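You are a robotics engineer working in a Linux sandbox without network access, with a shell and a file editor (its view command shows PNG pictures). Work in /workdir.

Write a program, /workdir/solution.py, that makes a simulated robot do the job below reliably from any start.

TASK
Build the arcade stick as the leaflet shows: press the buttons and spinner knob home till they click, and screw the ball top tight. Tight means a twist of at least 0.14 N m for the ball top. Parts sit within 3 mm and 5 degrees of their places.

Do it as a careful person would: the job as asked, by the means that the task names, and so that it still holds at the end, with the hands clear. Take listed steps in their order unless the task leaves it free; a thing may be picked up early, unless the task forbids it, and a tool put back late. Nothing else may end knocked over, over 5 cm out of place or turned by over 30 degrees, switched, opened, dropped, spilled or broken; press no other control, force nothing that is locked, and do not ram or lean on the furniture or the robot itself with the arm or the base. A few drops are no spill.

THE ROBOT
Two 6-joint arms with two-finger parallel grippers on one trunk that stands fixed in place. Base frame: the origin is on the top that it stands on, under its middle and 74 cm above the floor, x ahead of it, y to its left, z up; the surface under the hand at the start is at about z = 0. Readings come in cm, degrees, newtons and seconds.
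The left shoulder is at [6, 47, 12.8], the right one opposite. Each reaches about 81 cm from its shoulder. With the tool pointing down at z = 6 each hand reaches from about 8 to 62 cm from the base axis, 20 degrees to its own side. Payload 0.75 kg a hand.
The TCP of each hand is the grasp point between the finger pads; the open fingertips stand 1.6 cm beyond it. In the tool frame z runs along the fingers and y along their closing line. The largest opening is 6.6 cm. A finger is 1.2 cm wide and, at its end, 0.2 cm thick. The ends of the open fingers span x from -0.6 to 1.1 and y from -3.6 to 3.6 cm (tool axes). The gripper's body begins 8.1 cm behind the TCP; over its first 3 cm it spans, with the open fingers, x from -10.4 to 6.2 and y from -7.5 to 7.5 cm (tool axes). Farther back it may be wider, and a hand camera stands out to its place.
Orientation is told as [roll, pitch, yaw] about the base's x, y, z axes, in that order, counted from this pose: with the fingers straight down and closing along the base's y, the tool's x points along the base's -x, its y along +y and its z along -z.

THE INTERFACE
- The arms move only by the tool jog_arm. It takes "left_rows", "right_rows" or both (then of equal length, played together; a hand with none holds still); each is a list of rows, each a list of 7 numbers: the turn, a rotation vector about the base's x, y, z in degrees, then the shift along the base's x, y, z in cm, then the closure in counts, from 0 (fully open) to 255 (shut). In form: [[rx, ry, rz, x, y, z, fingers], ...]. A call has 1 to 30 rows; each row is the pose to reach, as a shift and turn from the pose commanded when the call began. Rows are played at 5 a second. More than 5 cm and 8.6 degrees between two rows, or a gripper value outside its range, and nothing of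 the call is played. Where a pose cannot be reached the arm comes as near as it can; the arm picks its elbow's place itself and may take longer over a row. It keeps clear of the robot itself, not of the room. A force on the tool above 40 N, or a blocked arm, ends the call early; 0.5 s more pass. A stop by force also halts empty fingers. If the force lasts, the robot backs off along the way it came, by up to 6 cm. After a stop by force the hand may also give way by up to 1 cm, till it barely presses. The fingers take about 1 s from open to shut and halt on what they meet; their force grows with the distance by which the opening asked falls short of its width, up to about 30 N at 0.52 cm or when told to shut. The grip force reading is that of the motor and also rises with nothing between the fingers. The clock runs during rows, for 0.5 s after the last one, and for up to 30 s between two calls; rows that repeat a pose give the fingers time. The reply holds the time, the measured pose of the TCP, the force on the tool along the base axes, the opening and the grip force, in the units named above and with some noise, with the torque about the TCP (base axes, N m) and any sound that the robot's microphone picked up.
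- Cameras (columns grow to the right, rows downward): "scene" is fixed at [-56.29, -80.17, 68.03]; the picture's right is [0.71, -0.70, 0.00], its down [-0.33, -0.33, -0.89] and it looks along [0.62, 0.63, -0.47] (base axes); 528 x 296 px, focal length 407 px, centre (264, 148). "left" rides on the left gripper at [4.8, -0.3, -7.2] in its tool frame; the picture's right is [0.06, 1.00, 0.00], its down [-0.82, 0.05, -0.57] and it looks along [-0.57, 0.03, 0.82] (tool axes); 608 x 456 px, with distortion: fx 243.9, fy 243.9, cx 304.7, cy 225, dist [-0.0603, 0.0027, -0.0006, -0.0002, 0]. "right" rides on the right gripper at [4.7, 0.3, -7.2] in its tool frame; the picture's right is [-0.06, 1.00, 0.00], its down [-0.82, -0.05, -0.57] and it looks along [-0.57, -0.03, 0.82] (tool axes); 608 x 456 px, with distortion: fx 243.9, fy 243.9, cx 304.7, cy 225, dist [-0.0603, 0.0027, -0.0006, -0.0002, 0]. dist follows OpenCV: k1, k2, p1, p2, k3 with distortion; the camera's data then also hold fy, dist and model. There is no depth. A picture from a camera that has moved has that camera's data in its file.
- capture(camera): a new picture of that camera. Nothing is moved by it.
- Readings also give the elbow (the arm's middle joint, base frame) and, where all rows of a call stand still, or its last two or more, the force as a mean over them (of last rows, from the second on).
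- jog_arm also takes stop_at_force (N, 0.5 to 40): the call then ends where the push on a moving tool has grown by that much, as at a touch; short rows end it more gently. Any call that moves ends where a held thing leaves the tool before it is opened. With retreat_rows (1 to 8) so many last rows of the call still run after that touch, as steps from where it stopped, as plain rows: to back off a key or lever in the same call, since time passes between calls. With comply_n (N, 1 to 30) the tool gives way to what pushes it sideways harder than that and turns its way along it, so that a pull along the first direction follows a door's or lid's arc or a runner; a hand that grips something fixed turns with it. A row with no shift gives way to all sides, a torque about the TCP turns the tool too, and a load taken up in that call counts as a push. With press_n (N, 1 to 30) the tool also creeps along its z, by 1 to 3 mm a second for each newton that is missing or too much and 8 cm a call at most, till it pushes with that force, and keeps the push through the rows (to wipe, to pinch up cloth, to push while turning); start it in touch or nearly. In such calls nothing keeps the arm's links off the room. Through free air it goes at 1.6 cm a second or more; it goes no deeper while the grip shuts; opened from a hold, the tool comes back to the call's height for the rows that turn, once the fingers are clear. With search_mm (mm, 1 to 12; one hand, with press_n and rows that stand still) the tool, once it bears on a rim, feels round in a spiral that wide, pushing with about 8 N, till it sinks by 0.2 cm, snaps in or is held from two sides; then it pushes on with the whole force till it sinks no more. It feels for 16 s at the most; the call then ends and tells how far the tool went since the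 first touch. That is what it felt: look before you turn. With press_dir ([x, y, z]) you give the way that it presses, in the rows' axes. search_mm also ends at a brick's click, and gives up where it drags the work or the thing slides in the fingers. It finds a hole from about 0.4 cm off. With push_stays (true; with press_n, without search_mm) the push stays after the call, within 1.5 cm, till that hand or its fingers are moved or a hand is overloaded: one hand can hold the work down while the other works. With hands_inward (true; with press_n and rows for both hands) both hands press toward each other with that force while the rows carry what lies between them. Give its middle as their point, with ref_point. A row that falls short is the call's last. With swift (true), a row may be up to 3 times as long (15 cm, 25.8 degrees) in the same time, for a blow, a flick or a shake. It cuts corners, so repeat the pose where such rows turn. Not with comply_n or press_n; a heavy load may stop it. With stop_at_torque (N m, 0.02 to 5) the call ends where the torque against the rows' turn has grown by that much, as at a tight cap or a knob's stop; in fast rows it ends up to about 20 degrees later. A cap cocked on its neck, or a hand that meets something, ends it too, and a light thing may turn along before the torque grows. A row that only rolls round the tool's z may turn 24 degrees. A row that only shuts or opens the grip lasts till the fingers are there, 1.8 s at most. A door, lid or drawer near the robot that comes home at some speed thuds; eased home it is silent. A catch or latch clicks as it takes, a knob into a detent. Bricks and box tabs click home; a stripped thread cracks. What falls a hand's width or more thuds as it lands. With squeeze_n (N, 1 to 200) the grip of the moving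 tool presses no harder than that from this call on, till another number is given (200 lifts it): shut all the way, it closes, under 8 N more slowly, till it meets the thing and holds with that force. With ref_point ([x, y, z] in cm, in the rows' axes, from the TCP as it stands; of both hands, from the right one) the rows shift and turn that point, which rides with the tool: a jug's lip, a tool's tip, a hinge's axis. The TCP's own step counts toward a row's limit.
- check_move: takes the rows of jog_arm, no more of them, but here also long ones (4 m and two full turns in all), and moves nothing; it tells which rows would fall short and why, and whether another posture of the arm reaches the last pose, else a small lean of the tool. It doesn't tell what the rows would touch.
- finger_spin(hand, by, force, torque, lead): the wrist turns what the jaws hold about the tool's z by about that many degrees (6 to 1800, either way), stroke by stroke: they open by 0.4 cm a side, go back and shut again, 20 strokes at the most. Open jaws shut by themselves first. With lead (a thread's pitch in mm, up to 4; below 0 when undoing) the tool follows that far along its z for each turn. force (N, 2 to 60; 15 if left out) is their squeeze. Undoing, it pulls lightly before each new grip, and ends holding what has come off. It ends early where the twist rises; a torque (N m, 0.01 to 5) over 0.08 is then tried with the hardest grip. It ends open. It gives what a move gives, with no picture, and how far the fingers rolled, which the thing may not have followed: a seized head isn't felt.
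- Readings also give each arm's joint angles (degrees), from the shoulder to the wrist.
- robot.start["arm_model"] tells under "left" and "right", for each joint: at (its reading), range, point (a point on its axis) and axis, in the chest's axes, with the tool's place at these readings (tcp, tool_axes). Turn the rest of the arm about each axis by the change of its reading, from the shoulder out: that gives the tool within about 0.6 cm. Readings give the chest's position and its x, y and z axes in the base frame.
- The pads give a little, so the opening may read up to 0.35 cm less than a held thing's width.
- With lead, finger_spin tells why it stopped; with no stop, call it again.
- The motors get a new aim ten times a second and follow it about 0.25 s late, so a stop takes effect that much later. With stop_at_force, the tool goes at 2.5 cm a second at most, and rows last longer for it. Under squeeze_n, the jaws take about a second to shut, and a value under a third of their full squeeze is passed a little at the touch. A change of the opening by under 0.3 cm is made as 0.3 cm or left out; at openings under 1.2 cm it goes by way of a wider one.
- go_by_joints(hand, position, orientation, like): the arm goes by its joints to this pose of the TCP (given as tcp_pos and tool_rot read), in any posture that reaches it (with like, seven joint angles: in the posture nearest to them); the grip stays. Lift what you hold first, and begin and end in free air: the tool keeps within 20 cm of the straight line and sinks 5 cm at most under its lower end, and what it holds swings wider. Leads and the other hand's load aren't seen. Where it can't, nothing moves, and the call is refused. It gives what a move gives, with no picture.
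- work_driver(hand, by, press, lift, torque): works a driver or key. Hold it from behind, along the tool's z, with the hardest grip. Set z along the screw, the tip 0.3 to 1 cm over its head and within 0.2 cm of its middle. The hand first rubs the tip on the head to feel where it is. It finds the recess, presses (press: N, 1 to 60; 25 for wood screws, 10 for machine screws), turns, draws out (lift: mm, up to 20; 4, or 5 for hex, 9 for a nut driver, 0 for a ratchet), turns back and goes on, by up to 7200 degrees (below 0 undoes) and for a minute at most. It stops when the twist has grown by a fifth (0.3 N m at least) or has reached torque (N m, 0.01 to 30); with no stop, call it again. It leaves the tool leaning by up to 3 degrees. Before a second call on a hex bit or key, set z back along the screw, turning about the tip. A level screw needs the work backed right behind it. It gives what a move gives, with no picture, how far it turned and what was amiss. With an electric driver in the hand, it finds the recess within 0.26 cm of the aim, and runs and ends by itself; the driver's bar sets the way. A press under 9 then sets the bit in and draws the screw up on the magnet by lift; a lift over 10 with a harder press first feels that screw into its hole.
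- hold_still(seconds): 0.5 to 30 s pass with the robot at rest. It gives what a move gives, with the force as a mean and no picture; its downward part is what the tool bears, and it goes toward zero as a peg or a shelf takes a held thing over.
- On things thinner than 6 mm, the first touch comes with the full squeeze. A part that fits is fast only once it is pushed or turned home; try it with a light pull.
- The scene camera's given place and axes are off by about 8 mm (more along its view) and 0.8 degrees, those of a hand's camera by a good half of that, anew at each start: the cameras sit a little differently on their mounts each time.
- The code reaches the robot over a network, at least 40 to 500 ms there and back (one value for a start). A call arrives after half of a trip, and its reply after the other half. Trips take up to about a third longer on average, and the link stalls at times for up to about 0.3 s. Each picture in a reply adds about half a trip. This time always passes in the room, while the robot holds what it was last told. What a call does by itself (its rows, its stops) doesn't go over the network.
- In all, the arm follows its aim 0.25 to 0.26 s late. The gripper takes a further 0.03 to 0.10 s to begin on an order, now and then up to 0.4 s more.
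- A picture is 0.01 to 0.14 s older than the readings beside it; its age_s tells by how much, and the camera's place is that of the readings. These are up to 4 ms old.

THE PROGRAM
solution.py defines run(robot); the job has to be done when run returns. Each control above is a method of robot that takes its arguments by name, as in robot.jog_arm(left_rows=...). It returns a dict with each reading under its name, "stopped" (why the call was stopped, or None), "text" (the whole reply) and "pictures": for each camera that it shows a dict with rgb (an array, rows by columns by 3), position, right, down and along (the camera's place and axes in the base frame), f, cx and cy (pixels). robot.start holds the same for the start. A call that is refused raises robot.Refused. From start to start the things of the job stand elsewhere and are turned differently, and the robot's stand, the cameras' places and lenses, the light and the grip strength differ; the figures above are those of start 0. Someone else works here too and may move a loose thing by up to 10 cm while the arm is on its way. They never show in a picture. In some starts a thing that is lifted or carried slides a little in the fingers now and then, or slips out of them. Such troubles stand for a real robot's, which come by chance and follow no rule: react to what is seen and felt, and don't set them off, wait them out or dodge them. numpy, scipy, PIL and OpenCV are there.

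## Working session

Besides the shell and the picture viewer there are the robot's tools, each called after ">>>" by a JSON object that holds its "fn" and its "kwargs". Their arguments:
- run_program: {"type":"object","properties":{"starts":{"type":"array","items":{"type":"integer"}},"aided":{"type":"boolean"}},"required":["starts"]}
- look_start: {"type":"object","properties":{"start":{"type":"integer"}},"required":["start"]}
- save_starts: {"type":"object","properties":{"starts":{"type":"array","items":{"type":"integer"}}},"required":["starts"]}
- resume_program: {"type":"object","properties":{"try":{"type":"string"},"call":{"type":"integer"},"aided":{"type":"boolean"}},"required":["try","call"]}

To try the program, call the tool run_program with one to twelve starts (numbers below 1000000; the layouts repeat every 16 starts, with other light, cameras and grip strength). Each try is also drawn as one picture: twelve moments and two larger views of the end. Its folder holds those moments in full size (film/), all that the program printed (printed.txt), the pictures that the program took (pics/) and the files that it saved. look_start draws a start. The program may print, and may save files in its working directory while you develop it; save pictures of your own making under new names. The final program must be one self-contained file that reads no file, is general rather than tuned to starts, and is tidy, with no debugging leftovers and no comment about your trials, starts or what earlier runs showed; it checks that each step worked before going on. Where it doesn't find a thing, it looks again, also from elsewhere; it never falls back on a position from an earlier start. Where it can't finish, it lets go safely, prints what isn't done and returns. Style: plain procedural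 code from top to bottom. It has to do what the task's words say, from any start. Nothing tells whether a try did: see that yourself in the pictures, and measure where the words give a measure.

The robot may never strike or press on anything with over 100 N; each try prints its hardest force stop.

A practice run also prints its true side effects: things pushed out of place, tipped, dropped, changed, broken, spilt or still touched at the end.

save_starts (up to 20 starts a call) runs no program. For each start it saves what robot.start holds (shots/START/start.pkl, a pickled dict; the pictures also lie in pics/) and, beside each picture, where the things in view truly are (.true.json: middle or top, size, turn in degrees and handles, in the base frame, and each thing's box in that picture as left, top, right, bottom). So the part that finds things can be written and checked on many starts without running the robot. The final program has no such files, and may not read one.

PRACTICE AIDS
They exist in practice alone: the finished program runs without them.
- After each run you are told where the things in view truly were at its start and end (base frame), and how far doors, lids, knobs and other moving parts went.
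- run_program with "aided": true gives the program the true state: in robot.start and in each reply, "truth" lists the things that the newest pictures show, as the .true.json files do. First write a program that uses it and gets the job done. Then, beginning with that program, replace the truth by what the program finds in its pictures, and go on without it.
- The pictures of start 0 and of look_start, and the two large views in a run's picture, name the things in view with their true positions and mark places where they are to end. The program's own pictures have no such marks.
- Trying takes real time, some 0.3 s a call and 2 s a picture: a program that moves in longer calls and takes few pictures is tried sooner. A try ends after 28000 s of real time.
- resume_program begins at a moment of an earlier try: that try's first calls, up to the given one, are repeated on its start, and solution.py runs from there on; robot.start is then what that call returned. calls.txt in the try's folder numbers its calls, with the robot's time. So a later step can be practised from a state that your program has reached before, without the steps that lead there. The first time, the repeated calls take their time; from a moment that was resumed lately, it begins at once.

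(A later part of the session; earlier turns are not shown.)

View /workdir/pics/a.png

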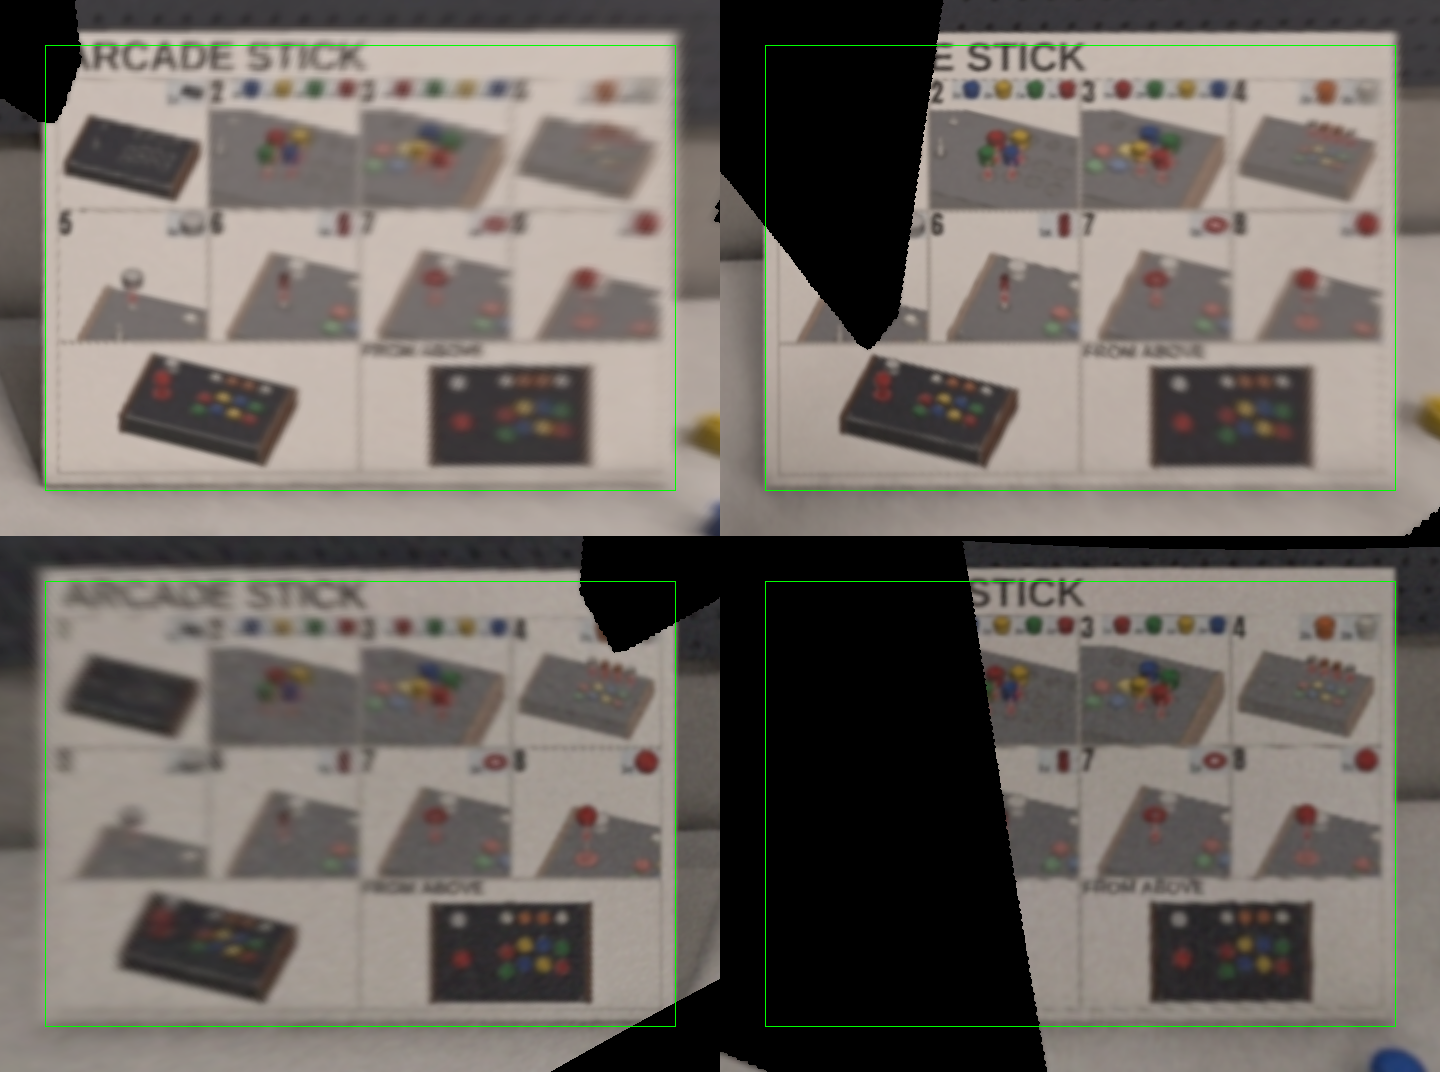

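```bash
cd /workdir/dev; ls -la . src; cat src/00_head.py src/01_parts.py src/10_geometry.py
```

```text
.:
total 4940
drwxr-xr-x 3 agent agent    4096 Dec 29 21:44 .
drwxr-xr-x 8 agent agent    4096 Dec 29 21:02 ..
-rw-r--r-- 1 agent agent    1092 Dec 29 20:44 an1.py
-rw-r--r-- 1 agent agent     898 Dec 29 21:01 an2.py
-rw-r--r-- 1 agent agent     479 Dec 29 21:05 an3.py
-rw-r--r-- 1 agent agent     351 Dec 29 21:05 an4.py
-rw-r--r-- 1 agent agent 4902370 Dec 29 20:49 ba.pkl
-rw-r--r-- 1 agent agent    6405 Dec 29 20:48 ba.py
-rw-r--r-- 1 agent agent    2163 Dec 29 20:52 base.py
-rw-r--r-- 1 agent agent    1622 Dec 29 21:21 devlog.py
-rw-r--r-- 1 agent agent     741 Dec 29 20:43 e1.py
-rw-r--r-- 1 agent agent     779 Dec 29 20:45 e2.py
-rw-r--r-- 1 agent agent    1495 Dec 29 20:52 e3.py
-rw-r--r-- 1 agent agent    1579 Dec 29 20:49 err.py
-rw-r--r-- 1 agent agent    1975 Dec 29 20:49 err2.py
-rw-r--r-- 1 agent agent    3016 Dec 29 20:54 fing.py
-rw-r--r-- 1 agent agent    2748 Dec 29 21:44 ik.py
-rw-r--r-- 1 agent agent     495 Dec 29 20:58 load.py
-rwxr-xr-x 1 agent agent     111 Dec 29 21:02 mk.sh
-rw-r--r-- 1 agent agent    3015 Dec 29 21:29 prof.py
drwxr-xr-x 2 agent agent    4096 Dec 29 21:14 src
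-rw-r--r-- 1 agent agent     865 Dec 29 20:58 t1.py
-rw-r--r-- 1 agent agent    1136 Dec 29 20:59 t2.py
-rw-r--r-- 1 agent agent    2050 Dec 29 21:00 t3.py
-rw-r--r-- 1 agent agent     221 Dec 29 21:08 t4.py
-rw-r--r-- 1 agent agent     663 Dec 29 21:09 t5.py
-rw-r--r-- 1 agent agent     798 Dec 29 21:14 t6.py
-rw-r--r-- 1 agent agent     139 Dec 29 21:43 t7.py
-rw-r--r-- 1 agent agent    1255 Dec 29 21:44 t8.py
-rw-r--r-- 1 agent agent     694 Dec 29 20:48 util.py
-rw-r--r-- 1 agent agent    1542 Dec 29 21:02 x4.py
-rw-r--r-- 1 agent agent     939 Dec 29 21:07 x5.py
-rw-r--r-- 1 agent agent    1309 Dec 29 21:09 x6.py
-rw-r--r-- 1 agent agent    1751 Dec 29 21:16 x7.py
-rw-r--r-- 1 agent agent    2726 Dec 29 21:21 x8.py
-rw-r--r-- 1 agent agent     650 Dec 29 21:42 x9.py
-rw-r--r-- 1 agent agent    4283 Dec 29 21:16 xcommon.py

src:
total 48
drwxr-xr-x 2 agent agent  4096 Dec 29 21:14 .
drwxr-xr-x 3 agent agent  4096 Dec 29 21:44 ..
-rw-r--r-- 1 agent agent  1751 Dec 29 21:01 00_head.py
-rw-r--r-- 1 agent agent   901 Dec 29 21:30 01_parts.py
-rw-r--r-- 1 agent agent  6721 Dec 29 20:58 10_geometry.py
-rw-r--r-- 1 agent agent 12466 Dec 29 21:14 20_vision.py
-rw-r--r-- 1 agent agent  2981 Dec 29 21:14 22_outline.py
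-rw-r--r-- 1 agent agent  2912 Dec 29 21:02 30_motion.py
"""Builds the arcade stick as its leaflet shows. Lengths are in cm, angles in radians."""
import cv2
import numpy as np
from scipy import ndimage
from scipy.spatial.transform import Rotation

HANDS = ('left', 'right')
UP = np.array([0.0, 0.0, 1.0])
DOWN = np.diag([-1.0, 1.0, -1.0])
DEG = np.pi / 180

# The filter's state holds for each arm: joint offsets (6), sag (3), a shift (3), the camera mount's error (6)
# and an error that belongs to the present posture (6); then the case's x, y and yaw.
SLOT = {'left': slice(0, 24), 'right': slice(24, 48), 'case': slice(48, 51)}
ARM_SD = ([1 * DEG] * 3 + [3 * DEG] * 3 + [0.5 * DEG] * 3 + [0.2, 0.2, 0.4] + [0.35 * DEG] * 3 + [0.6] * 3
          + [0.08 * DEG] * 3 + [0.04] * 3)

PANEL_Z = 5.5
COLUMNS = (-0.8, 2.8, 6.5, 10.2)
HOLES = {**{('near', k): (u, v) for k, (u, v) in enumerate(zip(COLUMNS, (-3.7, -2.3, -2.3, -2.9)))},
         **{('far', k): (u, v) for k, (u, v) in enumerate(zip(COLUMNS, (0.2, 1.6, 1.6, 1.0)))},
         **{('back', k): (u, 7.0) for k, u in enumerate(COLUMNS)}}

S = {}


STRIPES = ((-6.755, 3.52, (1, 0, 0.4)), (-7.775, 2.05, (1, 0.7, -0.2)), (-8.778, 0.61, (-0.3, 1, 0.8)))
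LETTER_EDGES = (((5.52, -8.6), (5.52, -6.9), (-1, 0), 6), ((13.32, -8.6), (13.32, -6.9), (1, 0), 6),
                ((5.7, -6.715), (6.1, -6.715), (0, 1), 3), ((6.95, -8.87), (7.4, -8.87), (0, -1), 3))
FINGER_EDGES = (((1.31, 1.13, -0.57), (0.92, 0.25, 1.43), (1, 1, 0), 14),
                ((0.64, 0.0, 1.59), (0.15, 0.0, 1.6), (0, -1, 1), 6),
                ((-0.18, 0.02, 1.37), (-1.63, 0.42, -2.54), (-1, -1, 0), 14))
FINGER_SHADOW = (((-0.1, 0, 1.6), (0.9, 0, 1.6), (0.9, 0.2, 1.6), (1.65, 1.9, -2.3), (2.2, 1.6, -3.4), (2.3, 5.5, -3.6),
                  (0, 9, -6.5), (-3.4, 0.7, -7)),)


# Each part is a body of revolution: convex pieces, each a list of (radius, height over the part's foot).
SHAPES = {
    'large': (((1.42, 0), (1.46, 0.1), (1.45, 1.6)), ((1.665, 1.62), (1.665, 1.72), (1.55, 1.96)),
              ((1.25, 2.0), (1.25, 2.25), (1.06, 2.38), (0.5, 2.5))),
    'small': (((1.12, 0), (1.17, 0.1), (1.15, 1.6)), ((1.365, 1.62), (1.365, 1.75), (1.25, 1.96)),
              ((0.96, 2.0), (0.96, 2.25), (0.78, 2.39), (0.4, 2.5))),
    'knob': (((1.54, 0), (1.62, 0.1), (1.62, 1.62), (1.49, 1.8)),),
    'sleeve': (((0.64, 0), (0.64, 2.55)),),
    'washer': (((1.88, 0), (1.87, 0.19)),),
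    'ball': (tuple((1.75 * np.sin(a), 1.55 - 1.75 * np.cos(a)) for a in np.linspace(0.48, 3.05, 19)),)}
COLOURS = {'red': (1, 0.2, 0.18), 'orange': (1, 0.5, 0.1), 'yellow': (1, 0.8, 0.12), 'green': (0.2, 1, 0.35),
           'blue': (0.2, 0.42, 1), 'white': (1, 1, 1), 'grey': (1, 1, 1)}


# ---------------------------------------------------------------- geometry

def unit(v):
    v = np.asarray(v, float)
    return v / (np.linalg.norm(v, axis=-1, keepdims=True) + 1e-12)


def norm(v):
    return float(np.linalg.norm(v))


def wrap(angle):
    return (angle + np.pi) % (2 * np.pi) - np.pi


def turn(rotvec):
    return cv2.Rodrigues(np.asarray(rotvec, float))[0]


def rotvec(R):
    return Rotation.from_matrix(R).as_rotvec()


def spin(angle):
    return turn([0, 0, angle])


def swing(a, b):
    """The least rotation that takes direction a to direction b."""
    a, b = unit(a), unit(b)
    axis = np.cross(a, b)
    if norm(axis) < 1e-9 and a @ b < 0:
        return turn(np.pi * unit(np.cross(a, [0.6, 0.8, 0.01])))
    return turn(unit(axis) * np.arctan2(norm(axis), a @ b))


def angle_between(a, b):
    return float(np.arccos(np.clip(unit(a) @ unit(b), -1, 1)))


def frame(R=None, p=(0, 0, 0)):
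    T = np.eye(4)
    if R is not None:
        T[:3, :3] = R
    T[:3, 3] = p
    return T


def inverse(T):
    return frame(T[:3, :3].T, -T[:3, :3].T @ T[:3, 3])


def apply(T, points):
    return np.asarray(points, float) @ T[:3, :3].T + T[:3, 3]


def offset(x):
    return frame(turn(x[:3]), x[3:])


def offset_of(T):
    return np.r_[rotvec(T[:3, :3]), T[:3, 3]]


def shifted(T, step):
    return frame(T[:3, :3], T[:3, 3] + np.asarray(step, float))


def raised(T, height):
    return shifted(T, [0, 0, height])


def ring(radius, z, count):
    a = np.arange(count) * 2 * np.pi / count
    return np.c_[radius * np.cos(a), radius * np.sin(a), np.full(count, float(z))]


# ---------------------------------------------------------------- arm model

def joint_axes(hand, T):
    """Axes of the six joints and points on them, for the tool pose T."""
    shoulder = S['shoulder'][hand]
    upper, fore, palm = S['links']
    wrist = T[:3, 3] - palm * T[:3, 2]
    reach = wrist - shoulder
    span = min(norm(reach), upper + fore - 1e-3)
    side = unit(np.cross(UP, reach))
    lift = np.arccos(np.clip((upper ** 2 + span ** 2 - fore ** 2) / (2 * upper * span), -1, 1))
    elbow = shoulder + upper * turn(-side * lift) @ unit(reach)
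    forearm = unit(wrist - elbow)
    axes = np.array([UP, side, side, forearm, unit(np.cross(forearm, T[:3, 2])), T[:3, 2]])
    return axes, np.array([shoulder, shoulder, elbow, wrist, wrist, wrist])


def true_of(hand, read, x=None):
    """Where the tool truly is when its pose reads as `read`."""
    x = (S['x'] if x is None else x)[SLOT[hand]]
    axes, points = joint_axes(hand, read)
    errors = x[:6].copy()
    for k, joint in enumerate((1, 2, 4)):
        lever = np.cross(read[:3, 3] - points[joint], -UP) @ axes[joint]
        errors[joint] += x[6 + k] * lever / 50
    T = read
    for axis, point, error in zip(axes[::-1], points[::-1], errors[::-1]):
        R = turn(axis * error)
        T = frame(R, point - R @ point) @ T
    return shifted(T, x[9:12]) @ offset(x[18:24])


def read_of(hand, T):
    """The reading at which the tool truly is at T."""
    read = T
    for _ in range(4):
        got = true_of(hand, read)
        read = frame(T[:3, :3] @ got[:3, :3].T @ read[:3, :3], read[:3, 3] + T[:3, 3] - got[:3, 3])
    return read


def mount(hand, x=None):
    """The hand camera's pose in the tool frame."""
    x = (S['x'] if x is None else x)[SLOT[hand]]
    nominal = S['mount'][hand]
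    return frame(turn(x[12:15]) @ nominal[:3, :3], nominal[:3, 3] + x[15:18])


def case_pose(x=None):
    """The middle of the panel's face: x to the player's right, y away from the player."""
    x = (S['x'] if x is None else x)[SLOT['case']]
    return frame(spin(x[2]), [x[0], x[1], PANEL_Z])


def read_pose(hand):
    reply = S['reply']
    R = Rotation.from_euler('xyz', reply[hand + '_tool_rot'], degrees=True).as_matrix() @ DOWN
    return frame(R, reply[hand + '_tcp_pos'])


def tool_pose(hand):
    return true_of(hand, read_pose(hand))


def picture_pose(picture):
    u, _, vt = np.linalg.svd(np.array([picture['right'], picture['down'], picture['along']]).T)
    return frame(u @ vt, picture['position'])


def set_up(robot):
    S.clear()
    S.update(robot=robot, reply=robot.start, x=np.zeros(51), P=np.diag(np.square(ARM_SD * 2 + [0, 0, 0])),
             shoulder={}, mount={}, last_seen={}, grip={}, held={}, fitted={}, parts=[],
             case_known=False, leaflet=None, board=None)
    for hand in HANDS:
        model = robot.start['arm_model'][hand]
        points = np.array(model['point'])
        S['shoulder'][hand] = points[1] + robot.start['chest position']
        S['links'] = norm(points[3] - points[1]), norm(points[5] - points[3]), norm(model['tcp'] - points[5])
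        S['mount'][hand] = inverse(read_pose(hand)) @ picture_pose(robot.start['pictures'][hand])
        S['last_seen'][hand] = read_pose(hand)
        S['grip'][hand] = 0
        S['held'][hand] = None


# ---------------------------------------------------------------- self-calibration (a Kalman filter)

def slopes(predict, x):
    """How the pose given by predict(x) changes with each element of x."""
    back = inverse(predict(x))
    H = np.zeros((6, len(x)))
    for k in np.flatnonzero(np.diag(S['P']) > 0):
        D = back @ predict(x + 1e-5 * (np.arange(len(x)) == k))
        H[:, k] = np.r_[D[2, 1], D[0, 2], D[1, 0], D[:3, 3]] / 1e-5
    return H


def pose_spread(predict):
    H = slopes(predict, S['x'])
    return H @ S['P'] @ H.T + np.diag(np.square([3e-4] * 3 + [0.01] * 3))


def learn(predict, seen, before, after):
    """Takes in that a pose, expected with covariance `before`, was seen with covariance `after`."""
    x = S['x']
    for _ in range(3):
        H = slopes(predict, x)
        spread = H @ S['P'] @ H.T + np.diag(np.square([3e-4] * 3 + [0.01] * 3))
        gain = S['P'] @ H.T @ np.linalg.inv(spread)
        x = S['x'] + gain @ (offset_of(inverse(predict(x)) @ seen) + H @ (x - S['x']))
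    information = np.linalg.inv(after) - np.linalg.inv(before)
    P = S['P'] - gain @ (spread - np.linalg.inv(np.linalg.inv(spread) + information)) @ gain.T
    S['x'], S['P'] = x, (P + P.T) / 2


def forget_local_error(hand, read):
    """The part of the error that belongs to one posture fades as the hand moves on."""
    step = offset_of(inverse(S['last_seen'][hand]) @ read)
    keep = 0.9 * np.exp(-norm(step[3:]) / 15 - norm(step[:3]))
    S['last_seen'][hand] = read
    local = np.arange(51)[SLOT[hand]][18:]
    S['x'][local] *= keep
    S['P'][local] *= keep
    S['P'][:, local] *= keep
    S['P'][local, local] += (1 - keep ** 2) * np.square(ARM_SD[18:])


def doubt_case(shift, angle):
    where = np.arange(51)[SLOT['case']]
    S['P'][where, where] += np.square([shift, shift, angle])
```

```bash
cd /workdir/dev; cat src/20_vision.py src/22_outline.py
```

```text
# ---------------------------------------------------------------- pictures

def project(view, points):
    """Pixels of points given in the camera's frame."""
    z = np.maximum(points[..., 2], 0.5)
    x, y = points[..., 0] / z, points[..., 1] / z
    k1, k2, p1, p2, k3 = view['dist']
    r2 = np.minimum(x * x + y * y, 5.0)
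    gain = 1 + r2 * (k1 + r2 * (k2 + r2 * k3))
    return np.stack([view['f'] * (x * gain + 2 * p1 * x * y + p2 * (r2 + 2 * x * x)) + view['cx'],
                     view['fy'] * (y * gain + p1 * (r2 + 2 * y * y) + 2 * p2 * x * y) + view['cy']], -1)


def sight(view, pixels):
    """Directions of pixels in the camera's frame."""
    pixels = np.asarray(pixels, float)
    ray = np.concatenate([(pixels - [view['cx'], view['cy']]) / view['f'], np.ones_like(pixels[..., :1])], -1)
    for _ in range(12):
        ray[..., :2] += (pixels - project(view, ray)) / view['f']
    return unit(ray)


def camera_pose(view, x=None):
    return true_of(view['hand'], view['read'], x) @ mount(view['hand'], x)


def pixels_of(view, points):
    return project(view, apply(inverse(camera_pose(view)), points))


def on_level(view, pixels, z):
    """Where the sight lines of pixels meet the height z."""
    camera = camera_pose(view)
    ray = sight(view, pixels) @ camera[:3, :3].T
    return camera[:3, 3] + ray * ((z - camera[2, 3]) / np.minimum(ray[..., 2], -1e-3))[..., None]


def sample(image, pixels, border=cv2.BORDER_REPLICATE):
    """The image's values at an array of pixels of any shape."""
    flat = pixels.reshape(-1, 2).astype(np.float32)
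    grid = np.zeros((len(flat) // 1000 + 1, 1000, 2), np.float32)
    grid.reshape(-1, 2)[:len(flat)] = flat
    values = cv2.remap(image, grid, None, cv2.INTER_LINEAR, borderMode=border)
    return values.reshape(-1, *image.shape[2:])[:len(flat)].reshape(pixels.shape[:-1] + image.shape[2:])


def is_set(mask, pixels):
    return sample(mask, pixels, cv2.BORDER_CONSTANT) > 127


def paint(mask, pixels, value):
    hull = cv2.convexHull(np.clip(np.round(pixels), -3000, 3000).astype(np.int32).reshape(-1, 2))
    cv2.fillConvexPoly(mask, hull, value)


def shrunk(mask, pixels):
    return cv2.erode(mask, cv2.getStructuringElement(cv2.MORPH_ELLIPSE, (2 * pixels + 1,) * 2))


def finger_free(view):
    """The part of the picture that the fingers leave free."""
    mask = np.full(view['image'].shape[:2], 255, np.uint8)
    to_camera = inverse(mount(view['hand']))
    for side in (-1, 1):
        for piece in FINGER_SHADOW:
            corners = (np.array(piece) + [0, view['opening'] / 2, 0]) * [1, side, 1]
            steps = np.linspace(0, 1, 6)[:, None, None]
            border = (corners * (1 - steps) + np.roll(corners, 1, 0) * steps).transpose(1, 0, 2)[:, ::-1]
            pixels = project(view, apply(to_camera, border.reshape(-1, 3)))
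            cv2.fillPoly(mask, [np.round(pixels).astype(np.int32)], 0)
    mask[-25:] = 0
    return mask


def make_view(hand, picture):
    view = dict(picture, hand=hand, opening=S['reply'][hand + '_opening'])
    view['read'] = picture_pose(picture) @ inverse(S['mount'][hand])
    view['image'] = cv2.GaussianBlur(picture['rgb'].astype(np.float32), (0, 0), 0.7)
    view['free'] = finger_free(view)
    forget_local_error(hand, view['read'])
    return view


# ---------------------------------------------------------------- fitting a model's edges to a picture

def find_edges(view, pixels, normals, tints, reach, either):
    """Along each normal, the offset and the strength of the clearest step of colour.

    tints holds the direction in which the colour should step; where `either` is set, its sign is free.
    """
    steps = np.arange(-reach - 1.5, reach + 1.51, 0.5)
    along = normals[:, ::-1] * [1, -1]
    line = pixels[:, None] + steps[:, None] * normals[:, None]
    profile = sum(sample(view['image'], line + k * along[:, None]) for k in (-1.5, -0.5, 0.5, 1.5)) / 4
    level = np.einsum('nsc,nc->ns', profile, tints)
    rise, steps = level[:, 4:] - level[:, :-4], steps[2:-2]
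    rise = np.where(either[:, None], np.abs(rise), rise)
    peaks = (rise[:, 1:-1] >= rise[:, :-2]) & (rise[:, 1:-1] > rise[:, 2:])
    k = np.argmax(peaks * rise[:, 1:-1] * np.exp(-0.5 * (steps[1:-1] / reach) ** 2), 1) + 1
    rows = np.arange(len(k))
    a, b, c = rise[rows, k - 1], rise[rows, k], rise[rows, k + 1]
    return steps[k] + 0.25 * np.clip((a - c) / np.minimum(a - 2 * b + c, -1e-6), -2, 2), b * peaks[rows, k - 1]


def pixel_slopes(view, T, points, normals):
    """How far each point moves along its normal in the picture, for small changes of the pose T."""
    base = project(view, apply(T, points))
    moved = [project(view, apply(T @ offset(1e-4 * d), points)) for d in np.eye(6)]
    return np.stack([np.sum((m - base) * normals, 1) / 1e-4 for m in moved], 1)


def fit_edges(view, T, spread, edges_at, reaches, guess=None):
    """Refines the pose T of a model in the camera's frame; `spread` is T's covariance.

    edges_at(T) gives the visible edges: points, normals in the picture, tints and free signs.
    Returns the pose, its covariance, how many edge points were looked for and how many of them agree.
    """
    start, prior = T, np.linalg.inv(spread)
    T = T if guess is None else guess
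    for reach in reaches:
        points, normals, tints, either = edges_at(T)
        if len(points) < 8:
            return start, spread, 0, 0
        pixels = project(view, apply(T, points))
        shift, strength = find_edges(view, pixels, normals, tints, reach, either)
        found = pixels + shift[:, None] * normals
        trust = np.clip((strength - 1.5) / 8, 0, 1) ** 2
        scale = max(reach / 5, 0.45)
        J = pixel_slopes(view, T, points, normals)
        for _ in range(6):
            miss = np.sum((project(view, apply(T, points)) - found) * normals, 1)
            weight = trust / (1 + (miss / scale) ** 2) ** 1.5 / (2 * scale) ** 2
            information = J.T @ (J * weight[:, None]) + prior
            pull = J.T @ (weight * miss) + prior @ offset_of(inverse(start) @ T)
            T = T @ offset(-np.linalg.solve(information, pull))
    return T, np.linalg.inv(information), len(points), int(np.sum((np.abs(miss) < 0.9) & (strength > 2.5)))


def picture_normals(view, T, points, outward, along):
    """Unit normals in the picture of edges that run `along` and have their outside towards `outward`."""
    pixels = project(view, apply(T, points))
    tangent = unit(project(view, apply(T, points + 0.02 * along)) - pixels)
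    normals = tangent[:, ::-1] * [1, -1]
    side = np.sum(normals * (project(view, apply(T, points + 0.02 * outward)) - pixels), 1)
    return pixels, normals * np.where(side < 0, -1, 1)[:, None]


def reaches_for(view, T, spread, points, normals):
    """Ever narrower search ranges, beginning as wide as the pose's doubt asks."""
    J = pixel_slopes(view, T, points, normals)
    doubt = np.sqrt(np.percentile(np.einsum('ni,ij,nj->n', J, spread, J), 80))
    return [r for r in (30, 22, 15, 10) if r < 3.5 * doubt] + [6, 4, 3]


# ---------------------------------------------------------------- the fingers in the picture

def finger_edges(view, T):
    points, along, outward = [], [], []
    for side in (-1, 1):
        for a, b, out, count in FINGER_EDGES:
            a, b = ((np.array(p) + [0, view['opening'] / 2, 0]) * [1, side, 1] for p in (a, b))
            points += list(np.linspace(a, b, count))
            along += [unit(b - a)] * count
            outward += [np.array(out) * [1, side, 1]] * count
    _, normals = picture_normals(view, T, np.array(points), np.array(outward), np.array(along))
    return np.array(points), normals, np.tile(unit([1, 1, 1]), (len(points), 1)), np.zeros(len(points), bool)


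def see_fingers(view):
    """Learns where the camera sits on the hand from the fingers' outline."""
    def predict(x):
        return inverse(mount(view['hand'], x))
    T, spread = predict(S['x']), pose_spread(predict)
    reaches = reaches_for(view, T, spread, *finger_edges(view, T)[:2])
    seen, after, asked, agree = fit_edges(view, T, spread, lambda T: finger_edges(view, T), reaches)
    if agree < 0.85 * asked:
        return False
    learn(predict, seen, spread, after)
    view['free'] = finger_free(view)
    return True


# ---------------------------------------------------------------- the case in the picture

def panel_marks():
    """Edges on the panel's face: point, outward direction, colour step, and how squarely it must face the eye."""
    marks = []

    def line(a, b, outward, tint, count, outline=False):
        marks.extend([*p, 0, *outward, 0, *unit(tint), -np.inf, 0 if outline else np.inf]
                     for p in np.linspace(a, b, count))

    for place, (u, v) in HOLES.items():
        if place not in S['fitted']:
            radius = 1.16 if place[0] == 'back' else 1.47
            marks.extend([u + p[0], v + p[1], 0, *unit(p), *unit([0.8, 0.9, 1.3]), -0.15, np.inf]
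                         for p in ring(radius, 0, 20))
    for v, end, colour in STRIPES:
        for side in (-1, 1):
            line((-13.5, v + 0.343 * side), (end - 0.5, v + 0.343 * side), (0, side), -np.array(colour), 20)
        line((end, v - 0.15), (end, v + 0.15), (1, 0), -np.array(colour), 4)
        if v > -8:
            line((-14.51, v - 0.15), (-14.51, v + 0.15), (-1, 0), -np.array(colour), 4)
    for side in (-1, 1):
        line((-14, 9.99 * side), (14, 9.99 * side), (0, side), (1, 1, 1), 26, outline=True)
        line((15.06 * side, -9), (15.06 * side, 9), (side, 0), (1, 0, -0.8), 14)
        line((16.19 * side, -9), (16.19 * side, 9), (side, 0), (0.3, 1, 1.3), 18, outline=True)
    for a, b, outward, count in LETTER_EDGES:
        line(a, b, outward, (-1, -1, -1), count)
    return np.array(marks)


def case_edges(view, T, marks, free):
    points, outward = marks[:, :3], marks[:, 3:6]
    pixels, normals = picture_normals(view, T, points, outward, np.cross(UP, outward))
    eye = inverse(T)[:3, 3]
    facing = np.sum((eye - points) * outward, 1) / eye[2]
    ok = (apply(T, points)[:, 2] > 3) & is_set(free, pixels) & (facing > marks[:, 9]) & (facing < marks[:, 10])
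    return points[ok], normals[ok], marks[ok, 6:9], np.zeros(ok.sum(), bool)


def see_case(view):
    """Learns the case's place and the arm's errors from the case's edges. Tells whether they agreed."""
    def predict(x):
        return inverse(camera_pose(view, x)) @ case_pose(x)
    marks, free = panel_marks(), shrunk(view['free'], 5)
    free[:4] = free[:, :4] = free[:, -4:] = 0
    T, spread = predict(S['x']), pose_spread(predict)
    points, normals = case_edges(view, T, marks, free)[:2]
    if len(points) < 40:
        return False
    reaches = reaches_for(view, T, spread, points, normals)
    seen, after, asked, agree = fit_edges(view, T, spread, lambda T: case_edges(view, T, marks, free), reaches)
    view['agree'] = asked, agree
    if asked < 40 or agree < 0.7 * asked:
        return False
    learn(predict, seen, spread, after)
    return True


def find_case(view):
    """Searches a picture for the panel's three stripes. Returns how well they match, and the case's x, y and yaw."""
    scale = 3.0
    grid = np.stack(np.meshgrid(np.arange(-5, 65, 1 / scale), np.arange(-45, 45, 1 / scale), indexing='ij'), -1)
    pixels = pixels_of(view, np.concatenate([grid, np.full_like(grid[..., :1], PANEL_Z)], -1))
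    top = sample(view['image'], pixels)
    tint = (top - top.mean(-1, keepdims=True)) / (top.mean(-1, keepdims=True) + 15)
    tint *= is_set(view['free'], pixels)[..., None]
    layers = [np.clip(tint @ unit(colour - np.mean(colour)), 0, 0.4).astype(np.float32) for _, _, colour in STRIPES]
    cells = np.stack(np.meshgrid(*[np.arange(-11, 11.01, 1 / scale)] * 2, indexing='ij'), -1)
    middle = np.array([-6.0, -7.8])
    best = (0, None)
    for yaw in np.arange(0, 360, 3) * DEG:
        u, v = (cells @ spin(yaw)[:2, :2] + middle).transpose(2, 0, 1)
        match = 1
        for layer, (at, end, _) in zip(layers, STRIPES):
            pattern = ((abs(v - at) < 0.45) & (u > -14.5) & (u < end)).astype(np.float32)
            match = match * np.maximum(cv2.matchTemplate(layer, pattern / pattern.sum(), cv2.TM_CCORR), 0) / 0.4
        i, j = np.unravel_index(match.argmax(), match.shape)
        if match[i, j] ** (1 / 3) > best[0]:
            best = (match[i, j] ** (1 / 3), np.r_[grid[i, j] + 11 - spin(yaw)[:2, :2] @ middle, yaw])
    return best


# ---------------------------------------------------------------- a part in the picture

def hulls_of(view, T, kind, count=48):
    """For each convex piece of a part at T in the camera's frame: its outline's points and their pixels."""
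    hulls = []
    for piece in SHAPES[kind]:
        points = np.vstack([ring(radius, z, count) for radius, z in piece])
        pixels = project(view, apply(T, points))
        order = cv2.convexHull(pixels.astype(np.float32), returnPoints=False)[:, 0]
        hulls.append((points[order], pixels[order]))
    return hulls


def outline(view, T, kind):
    """Points all round a part's outline, and the outward normals there in the picture."""
    hulls = hulls_of(view, T, kind)
    outward = [unit((np.roll(pixels, -1, 0) - pixels)[:, ::-1] * [1, -1]) for _, pixels in hulls]
    all_points, all_normals = [], []
    for own, (points, pixels) in enumerate(hulls):
        lengths = np.linalg.norm(np.roll(pixels, -1, 0) - pixels, axis=1) + 1e-9
        ends = np.cumsum(lengths)
        at = np.linspace(0, ends[-1], int(np.clip(ends[-1] / 3, 24, 90)), endpoint=False)
        k = np.searchsorted(ends, at)
        between = points[k] + (np.roll(points, -1, 0) - points)[k] * (1 - (ends[k] - at) / lengths[k])[:, None]
        seen, keep = project(view, apply(T, between)), np.ones(len(at), bool)
        for other, (_, corners) in enumerate(hulls):
            if other != own:
                keep &= np.einsum('nkc,kc->nk', seen[:, None] - corners, outward[other]).max(1) > 0.3
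        all_points.append(between[keep])
        all_normals.append(outward[own][k][keep])
    return np.vstack(all_points), np.vstack(all_normals)


def part_edges(view, T, part, free, close):
    """A part's edges for fit_edges. Once the fit is close, each edge's step of colour is taken from the picture."""
    points, normals = outline(view, T, part['kind'])
    pixels = project(view, apply(T, points))
    ok = is_set(free, pixels)
    points, normals, pixels = points[ok], normals[ok], pixels[ok]
    colour = np.array(COLOURS[part['colour']], float)
    plain = np.ptp(colour) == 0
    tints = np.tile(-unit(colour if plain else colour - colour.mean()), (len(points), 1))
    if close and len(points):
        tints = unit(sample(view['image'], pixels + 2 * normals) - sample(view['image'], pixels - 2 * normals))
    return points, normals, tints, np.full(len(points), plain and not close)


def fit_part(view, T, spread, part, free):
    """Fits a part's outline. Returns its pose in the camera's frame, the covariance, and the share that agrees."""
    points, normals = outline(view, T, part['kind'])
    reaches = reaches_for(view, T, spread, points, normals)
    rough = fit_edges(view, T, spread, lambda T: part_edges(view, T, part, free, False), reaches)[0]
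    T, after, asked, agree = fit_edges(view, T, spread, lambda T: part_edges(view, T, part, free, True), (2.5, 2), rough)
    return T, after, agree / max(asked, 0.5 * len(points))
```

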